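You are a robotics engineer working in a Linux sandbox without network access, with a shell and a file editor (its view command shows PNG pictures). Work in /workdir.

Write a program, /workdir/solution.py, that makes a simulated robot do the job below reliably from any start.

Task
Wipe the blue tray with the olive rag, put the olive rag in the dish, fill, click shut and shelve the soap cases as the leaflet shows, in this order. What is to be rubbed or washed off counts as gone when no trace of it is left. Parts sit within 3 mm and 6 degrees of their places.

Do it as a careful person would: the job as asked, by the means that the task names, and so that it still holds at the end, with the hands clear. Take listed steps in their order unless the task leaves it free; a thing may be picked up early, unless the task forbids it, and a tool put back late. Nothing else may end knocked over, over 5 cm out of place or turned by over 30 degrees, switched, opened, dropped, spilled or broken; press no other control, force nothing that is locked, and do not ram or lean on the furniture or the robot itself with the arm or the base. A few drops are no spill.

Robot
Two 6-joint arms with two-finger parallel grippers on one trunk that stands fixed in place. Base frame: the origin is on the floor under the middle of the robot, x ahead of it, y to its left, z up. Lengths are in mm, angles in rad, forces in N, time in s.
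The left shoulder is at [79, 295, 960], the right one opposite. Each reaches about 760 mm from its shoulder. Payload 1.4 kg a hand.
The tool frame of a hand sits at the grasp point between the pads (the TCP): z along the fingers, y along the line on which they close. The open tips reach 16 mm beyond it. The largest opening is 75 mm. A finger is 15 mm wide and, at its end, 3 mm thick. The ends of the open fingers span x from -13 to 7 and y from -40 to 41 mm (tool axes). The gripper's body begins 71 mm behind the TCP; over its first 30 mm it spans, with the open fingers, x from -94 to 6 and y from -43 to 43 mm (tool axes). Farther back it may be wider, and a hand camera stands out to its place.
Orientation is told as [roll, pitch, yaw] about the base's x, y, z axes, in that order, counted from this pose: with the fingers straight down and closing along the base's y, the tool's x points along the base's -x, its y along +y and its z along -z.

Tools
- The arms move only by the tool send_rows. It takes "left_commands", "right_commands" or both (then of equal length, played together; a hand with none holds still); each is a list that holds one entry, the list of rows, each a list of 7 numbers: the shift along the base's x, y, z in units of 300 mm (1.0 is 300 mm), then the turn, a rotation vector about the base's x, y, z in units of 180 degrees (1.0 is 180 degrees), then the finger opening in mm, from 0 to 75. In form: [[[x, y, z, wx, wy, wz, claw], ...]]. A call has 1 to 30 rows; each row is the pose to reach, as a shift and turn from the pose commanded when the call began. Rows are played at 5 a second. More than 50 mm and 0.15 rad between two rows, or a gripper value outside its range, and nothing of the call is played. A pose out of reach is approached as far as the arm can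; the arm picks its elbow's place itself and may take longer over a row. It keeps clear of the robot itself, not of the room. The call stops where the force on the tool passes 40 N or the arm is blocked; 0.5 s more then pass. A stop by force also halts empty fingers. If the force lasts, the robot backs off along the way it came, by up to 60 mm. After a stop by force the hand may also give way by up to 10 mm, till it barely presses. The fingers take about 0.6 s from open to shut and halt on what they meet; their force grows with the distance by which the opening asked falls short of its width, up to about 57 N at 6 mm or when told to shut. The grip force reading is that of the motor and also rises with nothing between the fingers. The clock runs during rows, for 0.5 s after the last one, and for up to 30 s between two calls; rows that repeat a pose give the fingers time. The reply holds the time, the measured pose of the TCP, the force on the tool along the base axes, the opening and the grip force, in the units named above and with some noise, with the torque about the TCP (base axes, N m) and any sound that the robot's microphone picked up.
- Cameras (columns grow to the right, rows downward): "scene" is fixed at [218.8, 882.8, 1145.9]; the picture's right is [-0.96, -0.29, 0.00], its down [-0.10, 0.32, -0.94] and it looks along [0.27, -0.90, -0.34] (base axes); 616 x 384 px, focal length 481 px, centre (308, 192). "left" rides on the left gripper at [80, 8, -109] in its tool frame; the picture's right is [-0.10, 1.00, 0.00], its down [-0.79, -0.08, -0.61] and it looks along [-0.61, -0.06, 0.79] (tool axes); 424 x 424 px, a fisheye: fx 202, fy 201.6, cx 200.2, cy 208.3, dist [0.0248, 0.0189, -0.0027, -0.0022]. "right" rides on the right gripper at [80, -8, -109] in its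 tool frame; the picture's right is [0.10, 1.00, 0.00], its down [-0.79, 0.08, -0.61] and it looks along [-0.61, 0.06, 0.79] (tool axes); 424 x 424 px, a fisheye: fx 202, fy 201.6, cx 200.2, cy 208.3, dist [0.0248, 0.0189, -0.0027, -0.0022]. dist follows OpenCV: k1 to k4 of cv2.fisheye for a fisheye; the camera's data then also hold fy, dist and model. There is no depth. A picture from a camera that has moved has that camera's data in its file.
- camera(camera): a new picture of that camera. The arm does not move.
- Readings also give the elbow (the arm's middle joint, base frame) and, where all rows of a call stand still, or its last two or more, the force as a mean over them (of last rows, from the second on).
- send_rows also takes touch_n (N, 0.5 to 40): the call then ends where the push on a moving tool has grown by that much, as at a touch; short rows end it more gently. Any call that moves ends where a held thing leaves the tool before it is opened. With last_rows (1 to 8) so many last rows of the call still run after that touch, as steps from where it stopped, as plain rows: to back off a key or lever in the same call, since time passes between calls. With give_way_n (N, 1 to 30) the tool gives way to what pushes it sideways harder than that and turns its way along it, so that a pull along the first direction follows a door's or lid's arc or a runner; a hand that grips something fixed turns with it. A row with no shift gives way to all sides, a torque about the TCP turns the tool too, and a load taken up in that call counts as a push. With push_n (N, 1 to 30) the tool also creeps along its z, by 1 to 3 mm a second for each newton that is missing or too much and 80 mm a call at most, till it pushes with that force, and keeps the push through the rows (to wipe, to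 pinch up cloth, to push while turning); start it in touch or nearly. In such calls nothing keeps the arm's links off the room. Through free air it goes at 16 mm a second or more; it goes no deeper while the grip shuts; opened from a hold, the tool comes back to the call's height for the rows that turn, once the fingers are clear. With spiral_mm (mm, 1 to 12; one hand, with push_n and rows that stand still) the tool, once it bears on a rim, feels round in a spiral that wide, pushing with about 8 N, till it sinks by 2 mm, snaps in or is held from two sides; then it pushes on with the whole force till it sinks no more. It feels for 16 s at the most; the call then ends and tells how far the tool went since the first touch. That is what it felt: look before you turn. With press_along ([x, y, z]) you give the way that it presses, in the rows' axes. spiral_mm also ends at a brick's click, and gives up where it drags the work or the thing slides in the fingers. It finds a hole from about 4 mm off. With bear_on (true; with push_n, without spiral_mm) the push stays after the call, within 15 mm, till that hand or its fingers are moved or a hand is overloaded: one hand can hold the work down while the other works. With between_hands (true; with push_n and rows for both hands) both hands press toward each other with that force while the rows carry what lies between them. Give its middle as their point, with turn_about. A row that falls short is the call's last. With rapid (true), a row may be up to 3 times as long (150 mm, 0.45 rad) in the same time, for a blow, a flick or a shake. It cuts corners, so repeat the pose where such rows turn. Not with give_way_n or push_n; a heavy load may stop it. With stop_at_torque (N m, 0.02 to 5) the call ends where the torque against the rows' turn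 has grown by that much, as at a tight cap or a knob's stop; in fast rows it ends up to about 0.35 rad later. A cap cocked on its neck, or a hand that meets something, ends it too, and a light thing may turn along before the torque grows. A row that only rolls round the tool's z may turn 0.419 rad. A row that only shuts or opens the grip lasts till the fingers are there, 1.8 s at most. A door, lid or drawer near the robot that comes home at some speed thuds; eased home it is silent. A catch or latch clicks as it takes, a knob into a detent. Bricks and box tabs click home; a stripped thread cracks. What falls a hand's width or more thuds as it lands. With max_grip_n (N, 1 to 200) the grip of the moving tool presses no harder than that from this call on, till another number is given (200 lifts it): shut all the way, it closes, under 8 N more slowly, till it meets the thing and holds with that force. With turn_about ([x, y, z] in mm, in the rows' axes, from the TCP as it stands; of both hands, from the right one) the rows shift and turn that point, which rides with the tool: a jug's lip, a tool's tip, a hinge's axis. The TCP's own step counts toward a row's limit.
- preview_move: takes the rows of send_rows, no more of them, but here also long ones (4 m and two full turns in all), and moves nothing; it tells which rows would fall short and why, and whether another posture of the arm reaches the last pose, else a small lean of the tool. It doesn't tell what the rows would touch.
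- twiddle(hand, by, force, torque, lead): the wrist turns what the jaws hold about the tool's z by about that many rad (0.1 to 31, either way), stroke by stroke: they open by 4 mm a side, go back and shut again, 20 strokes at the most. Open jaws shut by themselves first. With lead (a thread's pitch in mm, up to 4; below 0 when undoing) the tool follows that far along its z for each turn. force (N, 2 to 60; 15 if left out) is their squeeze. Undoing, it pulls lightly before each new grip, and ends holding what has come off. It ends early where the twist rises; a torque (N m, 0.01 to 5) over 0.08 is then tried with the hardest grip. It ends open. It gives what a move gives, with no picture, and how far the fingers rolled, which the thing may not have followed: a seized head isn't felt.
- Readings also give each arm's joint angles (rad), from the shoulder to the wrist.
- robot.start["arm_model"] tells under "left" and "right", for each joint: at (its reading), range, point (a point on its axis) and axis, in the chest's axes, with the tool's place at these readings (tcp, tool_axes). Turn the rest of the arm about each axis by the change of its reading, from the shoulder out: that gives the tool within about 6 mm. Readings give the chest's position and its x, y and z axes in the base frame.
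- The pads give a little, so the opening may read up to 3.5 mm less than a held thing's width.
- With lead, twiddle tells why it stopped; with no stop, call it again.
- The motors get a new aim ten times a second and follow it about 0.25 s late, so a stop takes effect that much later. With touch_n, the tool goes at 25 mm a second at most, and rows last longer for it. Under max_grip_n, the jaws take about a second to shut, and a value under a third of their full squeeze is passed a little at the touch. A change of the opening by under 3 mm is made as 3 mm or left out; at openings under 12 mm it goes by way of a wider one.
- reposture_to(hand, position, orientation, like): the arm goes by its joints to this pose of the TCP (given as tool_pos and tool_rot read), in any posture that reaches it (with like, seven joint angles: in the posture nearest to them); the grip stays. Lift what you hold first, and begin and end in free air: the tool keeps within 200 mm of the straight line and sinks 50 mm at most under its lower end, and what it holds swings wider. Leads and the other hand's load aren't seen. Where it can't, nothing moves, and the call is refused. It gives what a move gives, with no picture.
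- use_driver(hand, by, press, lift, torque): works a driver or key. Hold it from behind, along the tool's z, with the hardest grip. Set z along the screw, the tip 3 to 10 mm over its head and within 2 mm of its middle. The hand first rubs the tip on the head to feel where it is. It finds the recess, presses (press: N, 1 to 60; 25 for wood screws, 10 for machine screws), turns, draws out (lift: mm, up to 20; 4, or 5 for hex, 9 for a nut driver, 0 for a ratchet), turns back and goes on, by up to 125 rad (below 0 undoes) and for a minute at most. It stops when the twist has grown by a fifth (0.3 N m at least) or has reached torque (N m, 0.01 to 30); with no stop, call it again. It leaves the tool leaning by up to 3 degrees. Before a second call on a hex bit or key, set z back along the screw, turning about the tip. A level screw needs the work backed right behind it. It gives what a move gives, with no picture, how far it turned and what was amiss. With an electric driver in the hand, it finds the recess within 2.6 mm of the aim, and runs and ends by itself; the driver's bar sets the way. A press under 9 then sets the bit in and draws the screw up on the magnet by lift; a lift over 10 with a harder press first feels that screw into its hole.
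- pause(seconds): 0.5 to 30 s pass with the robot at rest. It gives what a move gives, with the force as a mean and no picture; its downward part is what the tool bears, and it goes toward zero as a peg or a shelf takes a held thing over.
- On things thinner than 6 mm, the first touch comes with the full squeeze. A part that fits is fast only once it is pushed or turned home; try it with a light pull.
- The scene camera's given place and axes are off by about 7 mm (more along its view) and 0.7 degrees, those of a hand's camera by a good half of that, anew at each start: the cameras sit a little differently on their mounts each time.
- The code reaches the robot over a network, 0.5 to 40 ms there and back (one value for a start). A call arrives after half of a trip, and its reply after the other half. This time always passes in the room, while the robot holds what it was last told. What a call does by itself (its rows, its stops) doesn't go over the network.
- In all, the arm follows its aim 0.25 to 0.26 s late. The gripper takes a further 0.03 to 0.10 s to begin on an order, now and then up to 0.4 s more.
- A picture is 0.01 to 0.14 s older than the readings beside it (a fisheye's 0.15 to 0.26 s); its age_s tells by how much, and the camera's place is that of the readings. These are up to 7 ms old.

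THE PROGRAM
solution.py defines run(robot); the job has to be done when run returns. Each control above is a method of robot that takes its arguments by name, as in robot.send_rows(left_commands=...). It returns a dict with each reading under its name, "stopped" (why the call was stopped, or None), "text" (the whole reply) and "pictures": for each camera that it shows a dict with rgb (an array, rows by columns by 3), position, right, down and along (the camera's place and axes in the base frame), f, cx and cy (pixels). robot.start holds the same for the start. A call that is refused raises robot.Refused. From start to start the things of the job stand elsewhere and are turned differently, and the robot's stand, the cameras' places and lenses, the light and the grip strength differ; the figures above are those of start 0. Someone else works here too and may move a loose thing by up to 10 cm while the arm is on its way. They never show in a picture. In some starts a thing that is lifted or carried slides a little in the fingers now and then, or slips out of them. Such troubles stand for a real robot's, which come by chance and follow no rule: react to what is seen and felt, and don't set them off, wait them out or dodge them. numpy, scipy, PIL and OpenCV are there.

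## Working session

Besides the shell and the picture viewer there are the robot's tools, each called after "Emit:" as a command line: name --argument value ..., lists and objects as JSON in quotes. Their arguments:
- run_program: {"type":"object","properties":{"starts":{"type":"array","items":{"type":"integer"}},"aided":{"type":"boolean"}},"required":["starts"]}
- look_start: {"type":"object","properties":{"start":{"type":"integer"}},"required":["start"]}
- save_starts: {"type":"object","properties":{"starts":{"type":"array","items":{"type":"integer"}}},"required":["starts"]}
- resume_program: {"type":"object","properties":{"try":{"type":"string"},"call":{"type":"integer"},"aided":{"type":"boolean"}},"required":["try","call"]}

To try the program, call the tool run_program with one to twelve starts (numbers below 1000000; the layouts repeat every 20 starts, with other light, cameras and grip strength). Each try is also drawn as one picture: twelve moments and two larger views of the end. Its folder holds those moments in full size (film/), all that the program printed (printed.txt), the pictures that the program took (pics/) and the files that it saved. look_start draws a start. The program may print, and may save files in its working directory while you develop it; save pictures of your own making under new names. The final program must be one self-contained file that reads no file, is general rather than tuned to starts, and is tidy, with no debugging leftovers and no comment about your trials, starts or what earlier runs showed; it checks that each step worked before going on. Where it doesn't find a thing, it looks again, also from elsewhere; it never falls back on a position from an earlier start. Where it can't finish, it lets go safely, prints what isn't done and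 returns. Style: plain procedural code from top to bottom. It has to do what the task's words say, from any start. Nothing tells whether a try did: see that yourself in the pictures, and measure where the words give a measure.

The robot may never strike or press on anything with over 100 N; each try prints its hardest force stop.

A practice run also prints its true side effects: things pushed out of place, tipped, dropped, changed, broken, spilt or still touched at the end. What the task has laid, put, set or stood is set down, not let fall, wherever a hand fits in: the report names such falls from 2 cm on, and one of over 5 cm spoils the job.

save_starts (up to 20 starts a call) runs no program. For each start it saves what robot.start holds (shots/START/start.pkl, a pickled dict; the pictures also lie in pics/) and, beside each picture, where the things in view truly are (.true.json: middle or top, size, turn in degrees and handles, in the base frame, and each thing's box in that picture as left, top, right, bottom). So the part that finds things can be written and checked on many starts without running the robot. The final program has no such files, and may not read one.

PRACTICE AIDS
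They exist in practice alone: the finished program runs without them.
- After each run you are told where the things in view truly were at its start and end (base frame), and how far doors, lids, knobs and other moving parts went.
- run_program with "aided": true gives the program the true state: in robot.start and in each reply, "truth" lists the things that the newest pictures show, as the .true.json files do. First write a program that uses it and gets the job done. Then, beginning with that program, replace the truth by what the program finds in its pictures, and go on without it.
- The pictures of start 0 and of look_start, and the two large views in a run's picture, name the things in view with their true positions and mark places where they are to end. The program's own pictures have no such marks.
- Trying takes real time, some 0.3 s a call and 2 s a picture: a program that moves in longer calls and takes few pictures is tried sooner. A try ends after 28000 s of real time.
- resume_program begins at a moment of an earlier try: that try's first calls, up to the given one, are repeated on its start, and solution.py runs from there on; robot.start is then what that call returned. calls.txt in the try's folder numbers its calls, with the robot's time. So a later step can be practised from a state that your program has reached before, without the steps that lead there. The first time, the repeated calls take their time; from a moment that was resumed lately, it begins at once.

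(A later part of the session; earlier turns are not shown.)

```bash
cd /workdir; cat src/f_job.py; cat dev/hook.py dev/mk.sh dev/ed.py
```

```text
# ---------------------------------------------------------------- the rag

def rag_in(view):
    """The middle and the outline of the rag where it lies, or None."""
    found = blobs(view, "olive", "rag")
    if not found:
        return None
    outline = found[0][3]
    moments = cv2.moments(outline)
    return np.array([moments["m10"], moments["m01"]]) / moments["m00"], outline


def locate_rag():
    last = np.array([440, 360, TABLE]) if job.rag is None else np.r_[job.rag, TABLE]
    for view in search_views(last):
        if rag_in(view):
            job.rag, outline = rag_in(view)
            return outline
    raise Trouble("the olive rag can't be found")


def take_rag():
    """Pinch the rag up by its middle with the left hand."""
    arm = job.arms["left"]
    for _ in range(6):
        locate_rag()
        tool = reaching("left", (*job.rag, TABLE))
        travel("left", raised(tool, 70), 45)
        for height in (30, None):
            found = rag_in(look("left"))
            if not found or np.linalg.norm(found[0] - job.rag) > 35:
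                break
            if height:
                move("left", raised(tool, height))
        else:
            move("left", raised(tool, 6), step=12)
            play("left", [raised(arm.command, -depth) for depth in (8, 16, 21, 21)])
            play("left", [arm.command] * 3, 0, max_grip_n=40)
            move("left", raised(tool, 110), step=25)
            if holds_rag():
                return
        move("left", raised(tool, 110), 75)
    raise Trouble("the olive rag can't be picked up")


def holds_rag():
    """Whether cloth is between the left fingers; if not, they are opened."""
    if job.arms["left"].gap > 1.5:
        job.rag = None
        return True
    job.rag = tool_now("left")[:2, 3]
    set_fingers("left", 75)
    return False


def pale_patches(view, tray):
    """Which square millimetres of the tray's floor look whiter than its blue, or aren't seen."""
    x, y = np.mgrid[-33:33.1, -17:17.1]
    floor, valid = laid_on(view, carry(tray.pose, np.stack([x, y, np.full(x.shape, TRAY_FLOOR)], axis=-1)))
    red, _, blue = cv2.split(cv2.GaussianBlur(floor, (0, 0), 1.0))
    paleness = (red - min(np.percentile(red / blue, 40), 0.35) * blue) / np.median(blue)
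    drains = (np.abs(x) < 15) & (np.abs(np.abs(y) - 5) < 2.5)
    level_part = np.hypot(np.maximum(np.abs(x) - 21, 0), np.maximum(np.abs(y) - 5, 0)) < 12
    return level_part & (~valid | (paleness > 0.06 + 0.1 * drains))


def residue(tray):
    """The area (mm2) of dirt in the tray. A gleam moves with the camera, so two views must agree."""
    traces = True
    for aside in ((0, 0, 0), (-30, -45, 10), (-45, 25, 0)):
        if tray.lost:
            locate(tray)
        travel("right", view_from_above("right", tray.pose[:3, 3] + aside), 75)
        view = look("right")
        if sees(view, tray):
            traces = traces & pale_patches(view, tray)
            if not traces.any():
                break
    return np.inf if traces is True else traces.sum()


def rub(tray):
    """Press the rag into the tray and run it round the floor, lane by lane."""
    arm = job.arms["left"]
    travel("left", raised(reaching("left", tray.pose[:3, 3]), 100), lowest=125)
    if not holds_rag() or not sees(look("left"), tray):
        return
    middle = tray.pose[:3, 3] + [0, 0, TRAY_FLOOR]
    outward = middle - job.arms["left"].shoulder[:3, 3]
    tool = reaching("left", middle + 25 * outward / np.linalg.norm(outward) * [1, 1, 0])
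    tool[:3, 3] += middle - carry(tool, (0, 0, 16))
    move("left", raised(tool, 22), step=15)
    wanted = raised(as_read(arm, tool), 5)
    centre = pushing(arm, wanted, (0, 0, 16), 5)
    play("left", [between(arm.command, centre, share) for share in (0.25, 0.5, 0.75, 1, 1)])
    for lane in (0, 10, -10, 12, -12, 0):
        drift = np.zeros(3)
        for way in (-1, 1):
            stroke = [tray.pose[:3, :3] @ (way * along, lane * 1.3, 0) for along in (-16, 0, 16, 30, 30)]
            if not play("left", [pose(shift) @ centre for shift in stroke]):
                break
            drift += (arm.read[:3, 3] - wanted[:3, 3] - tray.pose[:3, :3] @ (0, lane, 0)) / 2
        centre = pose(-0.7 * drift * [1, 1, 0]) @ centre
    play("left", [centre, centre])
    play("left", [between(arm.command, raised(arm.read, 25), share) for share in np.linspace(0.2, 1, 5)])
    move("left", raised(tool, 110), step=15)
    loosen(tray, NUDGED)


def wipe_tray():
    tray = job.things["blue tray"]
    locate_rag()
    for _ in range(6):
        if job.arms["left"].opening > 0:
            stage(tray)
            take_rag()
        rub(tray)
        holds_rag()
        if residue(tray) < 3:
            job.wiped = True
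            return
    raise Trouble("traces are left in the blue tray")


def rag_lies_in(dish):
    """Whether the rag is seen within the dish's rim."""
    view = locate(dish)
    rim = silhouette(view, carry(inverse(camera_now(view)) @ dish.pose, DISH[DISH[:, 2] > 0]))[1]
    inside = cv2.fillPoly(np.zeros_like(view.free), [np.int32(np.round(rim))], 1)
    near = cv2.dilate(inside, np.ones((61, 61))) & view.free
    return np.sum(view.rag & inside) > max(0.93 * np.sum(view.rag & near), 0.15 * inside.sum())


def put_rag_in_dish():
    dish = job.things["dish"]
    for _ in range(6):
        if job.arms["left"].opening > 0:
            take_rag()
        if dish.lost:
            locate(dish)
        aim = dish.pose[:3, 3].copy()
        tool = reaching("left", aim + [4, 0, 14], 55)
        tool = raised(tool, max(6 - clearance("left", tool, 45, [dish]), 0))
        travel("left", raised(tool, 90), lowest=125)
        if not holds_rag() or not sees(look("left"), dish) or np.linalg.norm(dish.pose[:3, 3] - aim) > 10:
            continue
        move("left", tool, step=12)
        if not holds_rag():
            continue
        set_fingers("left", 50)
        move("left", raised(tool, 80), step=15)
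        job.rag = aim[:2]
        if rag_lies_in(dish):
            job.rag = None
            return
    raise Trouble("the olive rag doesn't lie in the dish")


# ---------------------------------------------------------------- the soap cases

def shelf_place(colour):
    return job.things["shelf"].pose @ pose((0, SHELF_PLACE[colour], SHELF_TOP))


def soap_for(tray):
    return job.things[SOAP_FOR[tray.colour] + " soap"]


def loose_lids():
    return [thing for thing in job.things.values() if thing.kind == "lid"]


def cost_of_work(tray, places, obstacles):
    """How awkward it is to do the rest of a tray's job at each of these places."""
    soap, lids = soap_for(tray), loose_lids()
    lid = min(lids, key=lambda each: np.linalg.norm(each.pose[:2, 3] - (400, -200)))
    obstacles = obstacles and obstacles + [soap, lid]
    cost = 1.5 * route_costs("lid", level(lid), raised(places, LID_SEAT), obstacles)
    cost += np.minimum(route_costs("case", places, shelf_place(tray.colour), obstacles and obstacles + lids), 90)
    if not is_laid(soap):
        cost += 0.5 * np.minimum(route_costs("soap", level(soap), raised(places, 8), obstacles), 110)
    if tray.colour == "blue" and not job.wiped:
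        distance = np.linalg.norm(places[..., :2, 3] - job.arms["left"].shoulder[:2, 3], axis=-1)
        cost += np.maximum(distance - 520, 0)
    return cost


def stage(tray):
    """Move a tray to a spot where the hands can do its job, unless it stands well enough."""
    for _ in range(5):
        for thing in (tray, soap_for(tray), *loose_lids()):
            if thing.lost:
                locate(thing)
        here = cost_of_work(tray, tray.pose, contents_and_base(tray))[0]
        if here < 80:
            return
        spot, cost = best_spot(tray, lambda spots, obstacles: cost_of_work(tray, spots, obstacles))
        if cost + 15 >= here:
            return
        carry_to(tray, lambda: spot)


def soap_offset(tray):
    """How far off the tray's middle its soap lies, by a near look at both."""
    soap = soap_for(tray)
    if soap.lost:
        locate(soap)
    if not is_laid(soap):
        return np.inf
    view = locate(tray)
    return misplaced(soap.pose, tray.pose) if sees(view, soap) else np.inf


def fill(colour):
    tray = job.things[colour + " tray"]
    for attempt in range(10):
        if soap_offset(tray) < min(1.3 + 0.2 * attempt, 2.6):
            return
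        if not is_laid(soap_for(tray)):
            stage(tray)
        carry_to(soap_for(tray), lambda: raised(tray.pose, TRAY_FLOOR), tray)
    raise Trouble(f"the soap doesn't lie in the middle of the {colour} tray")


def lid_gap(lid, tray):
    """Lower a held lid till it rests lightly; how far above its seat its highest edge then stays."""
    arm = job.arms[lid.hand]
    play(lid.hand, [pushing(arm, arm.read, lid.pose[:3, 3], 2.5)] * 3)
    loosen(lid, HELD * 2)
    loosen(tray, NUDGED / 4)
    look(lid.hand)
    return carry(where(lid), footprint(lid))[:, 2].max() - TABLE - LID_SEAT


def snaps(lid):
    """Press a held lid down, harder and harder, till its snap is heard."""
    arm = job.arms[lid.hand]
    rest, heard = arm.read, False
    for newtons in range(6, 37, 3):
        played = play(lid.hand, [pushing(arm, rest, lid.pose[:3, 3], newtons)] * 3, max_grip_n=20)
        heard = "snap" in arm.heard
        if heard or not played or np.linalg.norm(arm.read[:3, 3] - rest[:3, 3]) > 12:
            break
    play(lid.hand, [between(arm.command, arm.read, share) for share in (0.25, 0.5, 0.75, 1)])
    return heard


def press_home(lid, plan, goal, tray):
    """Fit a held lid over its tray's lip and snap it on; the two are a case from then on."""
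    hand = plan.hand
    for attempt in range(5):
        if not bring(lid, plan, goal, tray, 11):
            return
        move(hand, place_tool(lid, plan, goal()), step=3)
        if lid_gap(lid, tray) < 2.8 + 0.5 * attempt and snaps(lid):
            del job.things[lid.name], job.things[soap_for(tray).name]
            becomes_case(tray)
            assume(tray, lid.pose @ pose((0, 0, -LID_SEAT)), NUDGED, hand)
            return let_go(tray, flat(0, 0, 0))
        move(hand, raised(tool_now(hand), 30), step=10)
        loosen(tray, NUDGED)
        if not still_held(lid):
            return
        if tilt_of(lid.pose @ plan.grip) > 10 * DEG:
            break
    put_aside(lid)


def lid_seat(tray):
    return raised(tray.pose, LID_SEAT)


def handiest_lid(tray):
    lids = loose_lids()
    costs = [route_costs("lid", level(lid), lid_seat(tray), [lid, *contents_and_base(tray)])[0]
             + 0.02 * np.linalg.norm(lid.pose[:2, 3] - tray.pose[:2, 3]) for lid in lids]
    return lids[np.argmin(costs)]


def click_shut(colour):
    tray = job.things[colour + " tray"]
    for _ in range(8):
        stage(tray)
        if soap_for(tray).lost or misplaced(soap_for(tray).pose, tray.pose) > 2.7:
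            fill(colour)
        carry_to(handiest_lid(tray), lambda: lid_seat(tray), tray, press_home)
        if tray.kind == "case":
            return
    raise Trouble(f"the {colour} case doesn't click shut")


def shelf_offset(case):
    if case.lost or case.pose[2, 3] > TABLE + 20:
        locate(case)
    return misplaced(case.pose, shelf_place(case.colour))


def shelve(colour):
    case = job.things[colour + " tray"]
    for attempt in range(8):
        carry_to(case, lambda: shelf_place(colour), job.things["shelf"])
        if shelf_offset(case) < 1.3 + 0.2 * attempt:
            return
    raise Trouble(f"the {colour} case isn't in its place on the shelf")


def clear_hands():
    """Set down whatever is still held, and take both hands out of the way."""
    for hand in SIDE:
        if held_by(hand):
            put_aside(held_by(hand))
    for hand in SIDE:
        go_over(hand, tool_pose((300, 400 * SIDE[hand], 950), 0), None, 130)


def run(robot):
    job.robot = robot
    set_up_things()
    set_up_arms(robot.start)
    steps = [("look the table over", survey, ()), ("wipe the blue tray", wipe_tray, ()),
             ("put the olive rag in the dish", put_rag_in_dish, ())]
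    for text, step in (("fill the {} case", fill), ("click the {} case shut", click_shut),
                       ("shelve the {} case", shelve)):
        steps += [(text.format(colour), step, (colour,)) for colour in SOAP_FOR]
    try:
        while steps:
            steps[0][1](*steps[0][2])
            steps.pop(0)
        print("The job is done.")
    except (Trouble, robot.Refused) as trouble:
        print(f"Stopped: {trouble}. Not done: " + "; ".join(step[0] for step in steps) + ".")
    clear_hands()


# ================================================================ dev hook
import pickle as _pk, time as _tm, traceback as _tb
np.set_printoptions(precision=1, suppress=True, linewidth=170)
_LOG = []
_F = []
_DEPTH = [0]
def say(*a):
    if not _F: _F.append(open("trace.txt", "w"))
    print(f"{len(_LOG) - 1:4d}", " " * _DEPTH[0], *a, file=_F[0], flush=True)
_TRUTH = {}
def _note_truth(r):
    if r.get("truth"): _TRUTH["now"] = r["truth"]
class _Rob:
    def __init__(s, r): s.r = r; s.start = r.start; s.Refused = r.Refused; _LOG.append(("start", None, r.start)); _note_truth(r.start)
    def __getattr__(s, n):
        def f(**k):
            try: r = getattr(s.r, n)(**k)
            except s.Refused as e: say("REFUSED", n, str(e)[:200]); raise
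            _LOG.append((n, k, r)); _note_truth(r)
            if n != "camera":
                extra = [l[:170] for l in r["text"].split("\n") if not l.startswith(("time_s", "left_", "right_", "chest", "left joints", "right joints", "stops so far"))]
                if r.get("stopped") or extra: say("REPLY", n, r.get("stopped"), extra, r["left_contact_force"], r["right_contact_force"])
            return r
        return f
def truth_of(thing):
    n = {"soap": thing.name.replace(" soap", " guest soap"), "lid": "patterned lid", "dish": "enamel dish"}.get(thing.kind, thing.name)
    c = [t for t in _TRUTH.get("now", []) if t["name"] == n and "centre" in t]
    return min(c, key=lambda t: np.linalg.norm(where(thing)[:2, 3] - t["centre"][:2])) if c else None
def show(T): return np.r_[T[:3, 3], np.degrees(Rotation.from_matrix(T[:3, :3]).as_euler("xyz"))]
def overlay(view, tag=""):
    s = 2; im = cv2.resize(view.lens["rgb"][..., ::-1], None, fx=s, fy=s, interpolation=cv2.INTER_CUBIC)
    ts = known_things(); pl = relative_motion(view, ts)
    for e in measure(view, ts, False):
        u = project(view, carry(pl[e.thing.name][0], e.own))
        for a, b, ok, nz in zip(u, e.targets, e.sharp, e.noise):
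            cv2.circle(im, tuple(np.int32(np.round((a + .5) * s - .5))), 1, (0, 255, 255) if ok and np.linalg.norm(a - b) < 2.2 * nz else (0, 0, 255), -1)
    cv2.putText(im, tag, (5, 20), 0, .6, (0, 255, 255), 1, cv2.LINE_AA)
    return im
_STATES = []
_update = update
def update(view, realigned=False):
    if realigned: say("> realign"); return _update(view, True)
    before = {t.name: (t.pose, t.hand) for t in known_things()}
    pre = _pk.dumps(({h: vars(a) for h, a in job.arms.items()}, {n: {k: v for k, v in vars(t).items() if k not in ("hull", "parts")} for n, t in job.things.items()}, job.cov if len(_STATES) % 1000 == 999 else np.float32(job.cov), job.wiped))
    _update(view)
    _STATES.append((len(_LOG) - 1, view.hand, camera_now(view), tool_now(view.hand), {t.name: (where(t), t.hand, t.kind) for t in known_things()}, dict(view.shares), pre))
    jumps = [f"{t.name}:{show(inverse(before[t.name][0]) @ t.pose)}" for t in known_things() if t.name in before and np.linalg.norm(difference(t.pose, before[t.name][0]) * [1, 1, 1, 40, 40, 40]) > (1.8 if t.hand else 6)]
    say("look", view.hand[0], " ".join(f"{n.replace(' ', '')[:5]}:{s:.2f}" for n, s in view.shares.items() if s < 0.8 or job.things[n].hand), "LOST " * any(t.lost for t in known_things()) + ",".join(t.name for t in known_things() if t.lost), "JUMP " * bool(jumps) + " ".join(jumps))
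    cv2.imwrite(f"ov{len(_LOG) - 1:04d}.jpg", overlay(view, f"{len(_LOG) - 1} {view.hand}"))
    return view
def report():
    for t in known_things():
        q = truth_of(t); T = where(t)
        say("   ", t.name, show(T), t.hand or "", ("err", T[:2, 3] - q["centre"][:2], round(float(np.degrees(half_turn(yaw_of(T) - np.radians(q["yaw"] + 90)))), 1)) if q else "")
def _brief(v):
    if isinstance(v, SimpleNamespace):
        if hasattr(v, "name"): return v.name
        if hasattr(v, "grip"): return f"[{v.hand} tilt {np.degrees(np.pi - tilt_of(v.grip)):.0f} x {v.grip[0, 3]:.0f} cost {v.cost:.0f} head {np.degrees(v.start):.0f}>{np.degrees(v.end):.0f}]"
        return "view"
    if isinstance(v, np.ndarray): return str(show(v)) if v.shape == (4, 4) else f"array{v.shape}"
    if isinstance(v, tuple): return " ".join(map(_brief, v))
    if isinstance(v, (float, np.floating)): return f"{v:.2f}"
    return "" if callable(v) or v is None else str(v)
def _traced(name, after=None):
    f = globals().get(name)
    if not f: return
    def g(*a, **k):
        say(">", name, *map(_brief, a)); _DEPTH[0] += 1
        try: r = f(*a, **k)
        finally: _DEPTH[0] -= 1
        if r is not None: say("<", name, _brief(r))
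        if after: after(*a)
        return r
    globals()[name] = g
for _n in "wipe_tray put_rag_in_dish fill click_shut shelve stage locate locate_rag take_rag rub pick follow put_aside best_spot rag_lies_in press_home snaps clear_hands drag".split(): _traced(_n)
_traced("survey", report)
_traced("residue")
_traced("bring", lambda t, p, g, b, h: t.hand and say("vs goal", show(inverse(turned_toward(g(), p.end)) @ where(t)), "hover", round(h, 1), "gap", job.arms[t.hand].gap))
_traced("let_go", lambda t, g: say("lies at", show(t.pose), "vs goal", show(inverse(turned_toward(g, yaw_of(t.pose))) @ t.pose)[[0, 1, 5]]))
def _true_rel(tray):
    a, b = truth_of(tray), truth_of(soap_for(tray))
    if a and b: say("TRUE soap in tray", carry(inverse(flat(*a["centre"][:2], yaw_of(tray.pose))), b["centre"])[:2], b["centre"][2], b["yaw"] - a["yaw"], "seen", (inverse(tray.pose) @ where(soap_for(tray)))[:2, 3])
_traced("lid_gap", lambda l, t: say("LID vs seat", show(inverse(turned_toward(lid_seat(t), yaw_of(where(l)))) @ where(l)), "F", job.arms[l.hand].force))
_traced("soap_offset", _true_rel)
def _true_shelf(case):
    a = truth_of(case)
    say("SHELF seen", show(inverse(shelf_place(case.colour)) @ case.pose)[[0, 1, 5]], "true", a and (a["centre"], a["yaw"]))
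_traced("shelf_offset", _true_shelf)
def _resume(robot):
    job.robot = robot; set_up_things()
    arms, ths, cov, job.wiped = _pk.loads(RESUME)
    job.arms = {k: SimpleNamespace(**v) for k, v in arms.items()}
    for k in list(job.things):
        if k not in ths: del job.things[k]; continue
        if ths[k]["kind"] == "case": becomes_case(job.things[k])
        vars(job.things[k]).update(ths[k])
    job.cov = np.float64(cov) + np.diag(np.diag(cov)) * 1e-6
    for h, p in robot.start["pictures"].items(): update(take_view(h, p))
    go_on()
_run = run
def run(robot):
    t0 = _tm.process_time()
    try: (_resume if "RESUME" in globals() else _run)(_Rob(robot))
    except Exception: say(_tb.format_exc()); print(_tb.format_exc()[-400:])
    finally:
        say("cpu", _tm.process_time() - t0)
        try: report()
        except Exception: pass
        _pk.dump(_LOG, open("log.pkl", "wb")); _pk.dump(_STATES, open("states.pkl", "wb"))
#!/bin/bash
cd /workdir/src; cat a_base.py b_arm.py c_see.py d_plan.py e_handle.py f_job.py "$@" ../dev/hook.py > ../solution.py; python3 -m py_compile ../solution.py
def sub(f,a,b):
    p='/workdir/src/'+f; s=open(p).read(); assert s.count(a)==1,(f,s.count(a),a); open(p,'w').write(s.replace(a,b))
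def func(f,name,text):
    """replace top-level def name by text"""
    import re
    p='/workdir/src/'+f; s=open(p).read(); a=s.index('def '+name+'(')
    m=re.search(r'\n\n\n(?=\S)',s[a:]); b=a+m.start() if m else len(s.rstrip('\n'))
    open(p,'w').write(s[:a]+text.strip('\n')+s[b:] if text else s[:a]+s[b+3:])
```

```bash
cd /workdir; ls; ls runs 2>/dev/null | tail -12; cat dev/t.sh dev/dig.py; d=$(ls -d */016_start3* | head -1); grep -n -A8 "> rub" $d/trace.txt | cut -c1-220 | head -40
```

```text
__pycache__
dev
pics
runs
shots
solution.py
src
start0
view
014_start1
014_start2
015_start2
016_start10
016_start2
016_start3
016_start4
016_start6
016_start7
016_start8
016_start9
017_start2
#!/bin/bash
# t.sh RUNGLOB from to : brief trace
for d in /workdir/runs/$1*; do echo "== $d"; awk -v a=${2:-20} -v b=${3:-99999} '$1>=a && $1<=b || $1+0==0' $d/trace.txt | grep -vE "look [lr] *$|> locate_rag|< locate_rag|< locate view|< bring True|< pick True|\('err'|^ *0 " | grep -vE "look [lr] ([a-z0-9]+:[01]\.[0-9]+ ?)* *$" | sed 's/  */ /g' | cut -c1-190; done
import sys,glob,re,numpy as np
def nums(s): return [float(x) for x in re.findall(r'-?\d+\.?\d*(?:e-?\d+)?',s)]
f=lambda v:','.join(f'{x:.1f}' for x in v)
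for pat in sys.argv[1:]:
  for d in sorted(glob.glob(f'/workdir/runs/{pat}*'),key=lambda d:(d.split('_')[0],int(re.findall(r'\d+$',d)[0]))):
    T=open(d+'/trace.txt').read().split('\n'); out=[]; 
    for l in T:
        n=l[:5].strip(); b=l[5:].strip()
        if re.match(r'> (fill|click_shut|shelve) ',b): out.append('|'+b.split()[1][:2].upper()+b.split()[2][0])
        elif b.startswith('< residue'): out.append('res'+b.split()[-1])
        elif b.startswith('> take_rag'): out.append('rag')
        elif b.startswith('> pick'): m=re.search(r'pick (\w)\w* (\w)\w* \[(\w)\w* tilt (\d+)',b); out.append(f'{m[1]}{m[2]}:{m[3].upper()}{m[4]}')
        elif b.startswith('< pick False'): out.append(f'MISS@{n}')
        elif b.startswith('< bring False'): out.append(f'DROP@{n}')
        elif b.startswith('TRUE soap'): v=nums(b); out.append('s('+f(v[:2])+')' if v[2]>751 else 's-')
        elif b.startswith('< lid_gap'): out.append('g'+b.split()[-1][:-1])
        elif b.startswith('LID vs') and '-l' in sys.argv: v=nums(b); out.append('('+f([v[0],v[1],v[4]])+')')
        elif b.startswith('< snaps False'): out.append(f'NOSNAP@{n}')
        elif 'heard: snap' in b: v=nums(b); out.append(f'!{max(v[-1],v[-4]):.0f}N')
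        elif b.startswith('REPLY') or b.startswith('REFUSED'): out.append(f'<{n} {b[6:70]}>')
        elif b.startswith('SHELF'): v=nums(b); out.append('h('+f(v[:2])+')')
        elif re.match(r'> (follow|put_aside|drag|make_room|nudge|right_up|flip)',b): out.append(b.split()[1].upper()+'@'+n)
        elif 'JUMP' in b and n.isdigit() and int(n)>60:
            for m in re.finditer(r'([a-z]+ ?[a-z0-9]*):\[([^\]]*)\]',b.split('JUMP')[1]):
                v=nums(m[2])
                if np.hypot(v[0],v[1])>12 or abs(v[4])>4 or m[1]=='shelf': out.append(f'J@{n}:{m[1].strip()[:7]}({v[0]:.0f},{v[1]:.0f},{v[2]:.0f},p{v[4]:.0f})')
        elif 'Error' in l: out.append(l)
        elif b.startswith('cpu'): out.append(f'end@{n} cpu{nums(b)[0]:.0f}')
    print(d.split('/')[-1],' '.join(out))
36:  51   > rub blue tray
37-  55    look l   
38-  55   > residue blue tray
39-  60    look r   
40-  63    look r purpl:0.77  
41-  66    look r   
42-  66   < residue 1263
43:  66   > rub blue tray
44-  72    look l   
45-  72   > residue blue tray
46-  77    look r   
47-  80    look r   
48-  83    look r   
49-  83   < residue 1264
50:  83   > rub blue tray
51-  89    look l   
52-  89   > residue blue tray
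53-  94    look r   
54-  97    look r   
55- 100    look r   
56- 100   < residue 1260
57: 100   > rub blue tray
58- 107    look l   
59- 107   > residue blue tray
60- 112    look r   
61- 115    look r   
62- 119    look r   
63- 119   < residue 1266
64: 119   > rub blue tray
65- 125    look l   
66- 125   > residue blue tray
67- 130    look r   
68- 133    look r   
69- 136    look r   
70- 136   < residue 1260
71: 136   > rub blue tray
72- 142    look l   
73- 142   > residue blue tray
74- 147    look r   
75- 150    look r   
```

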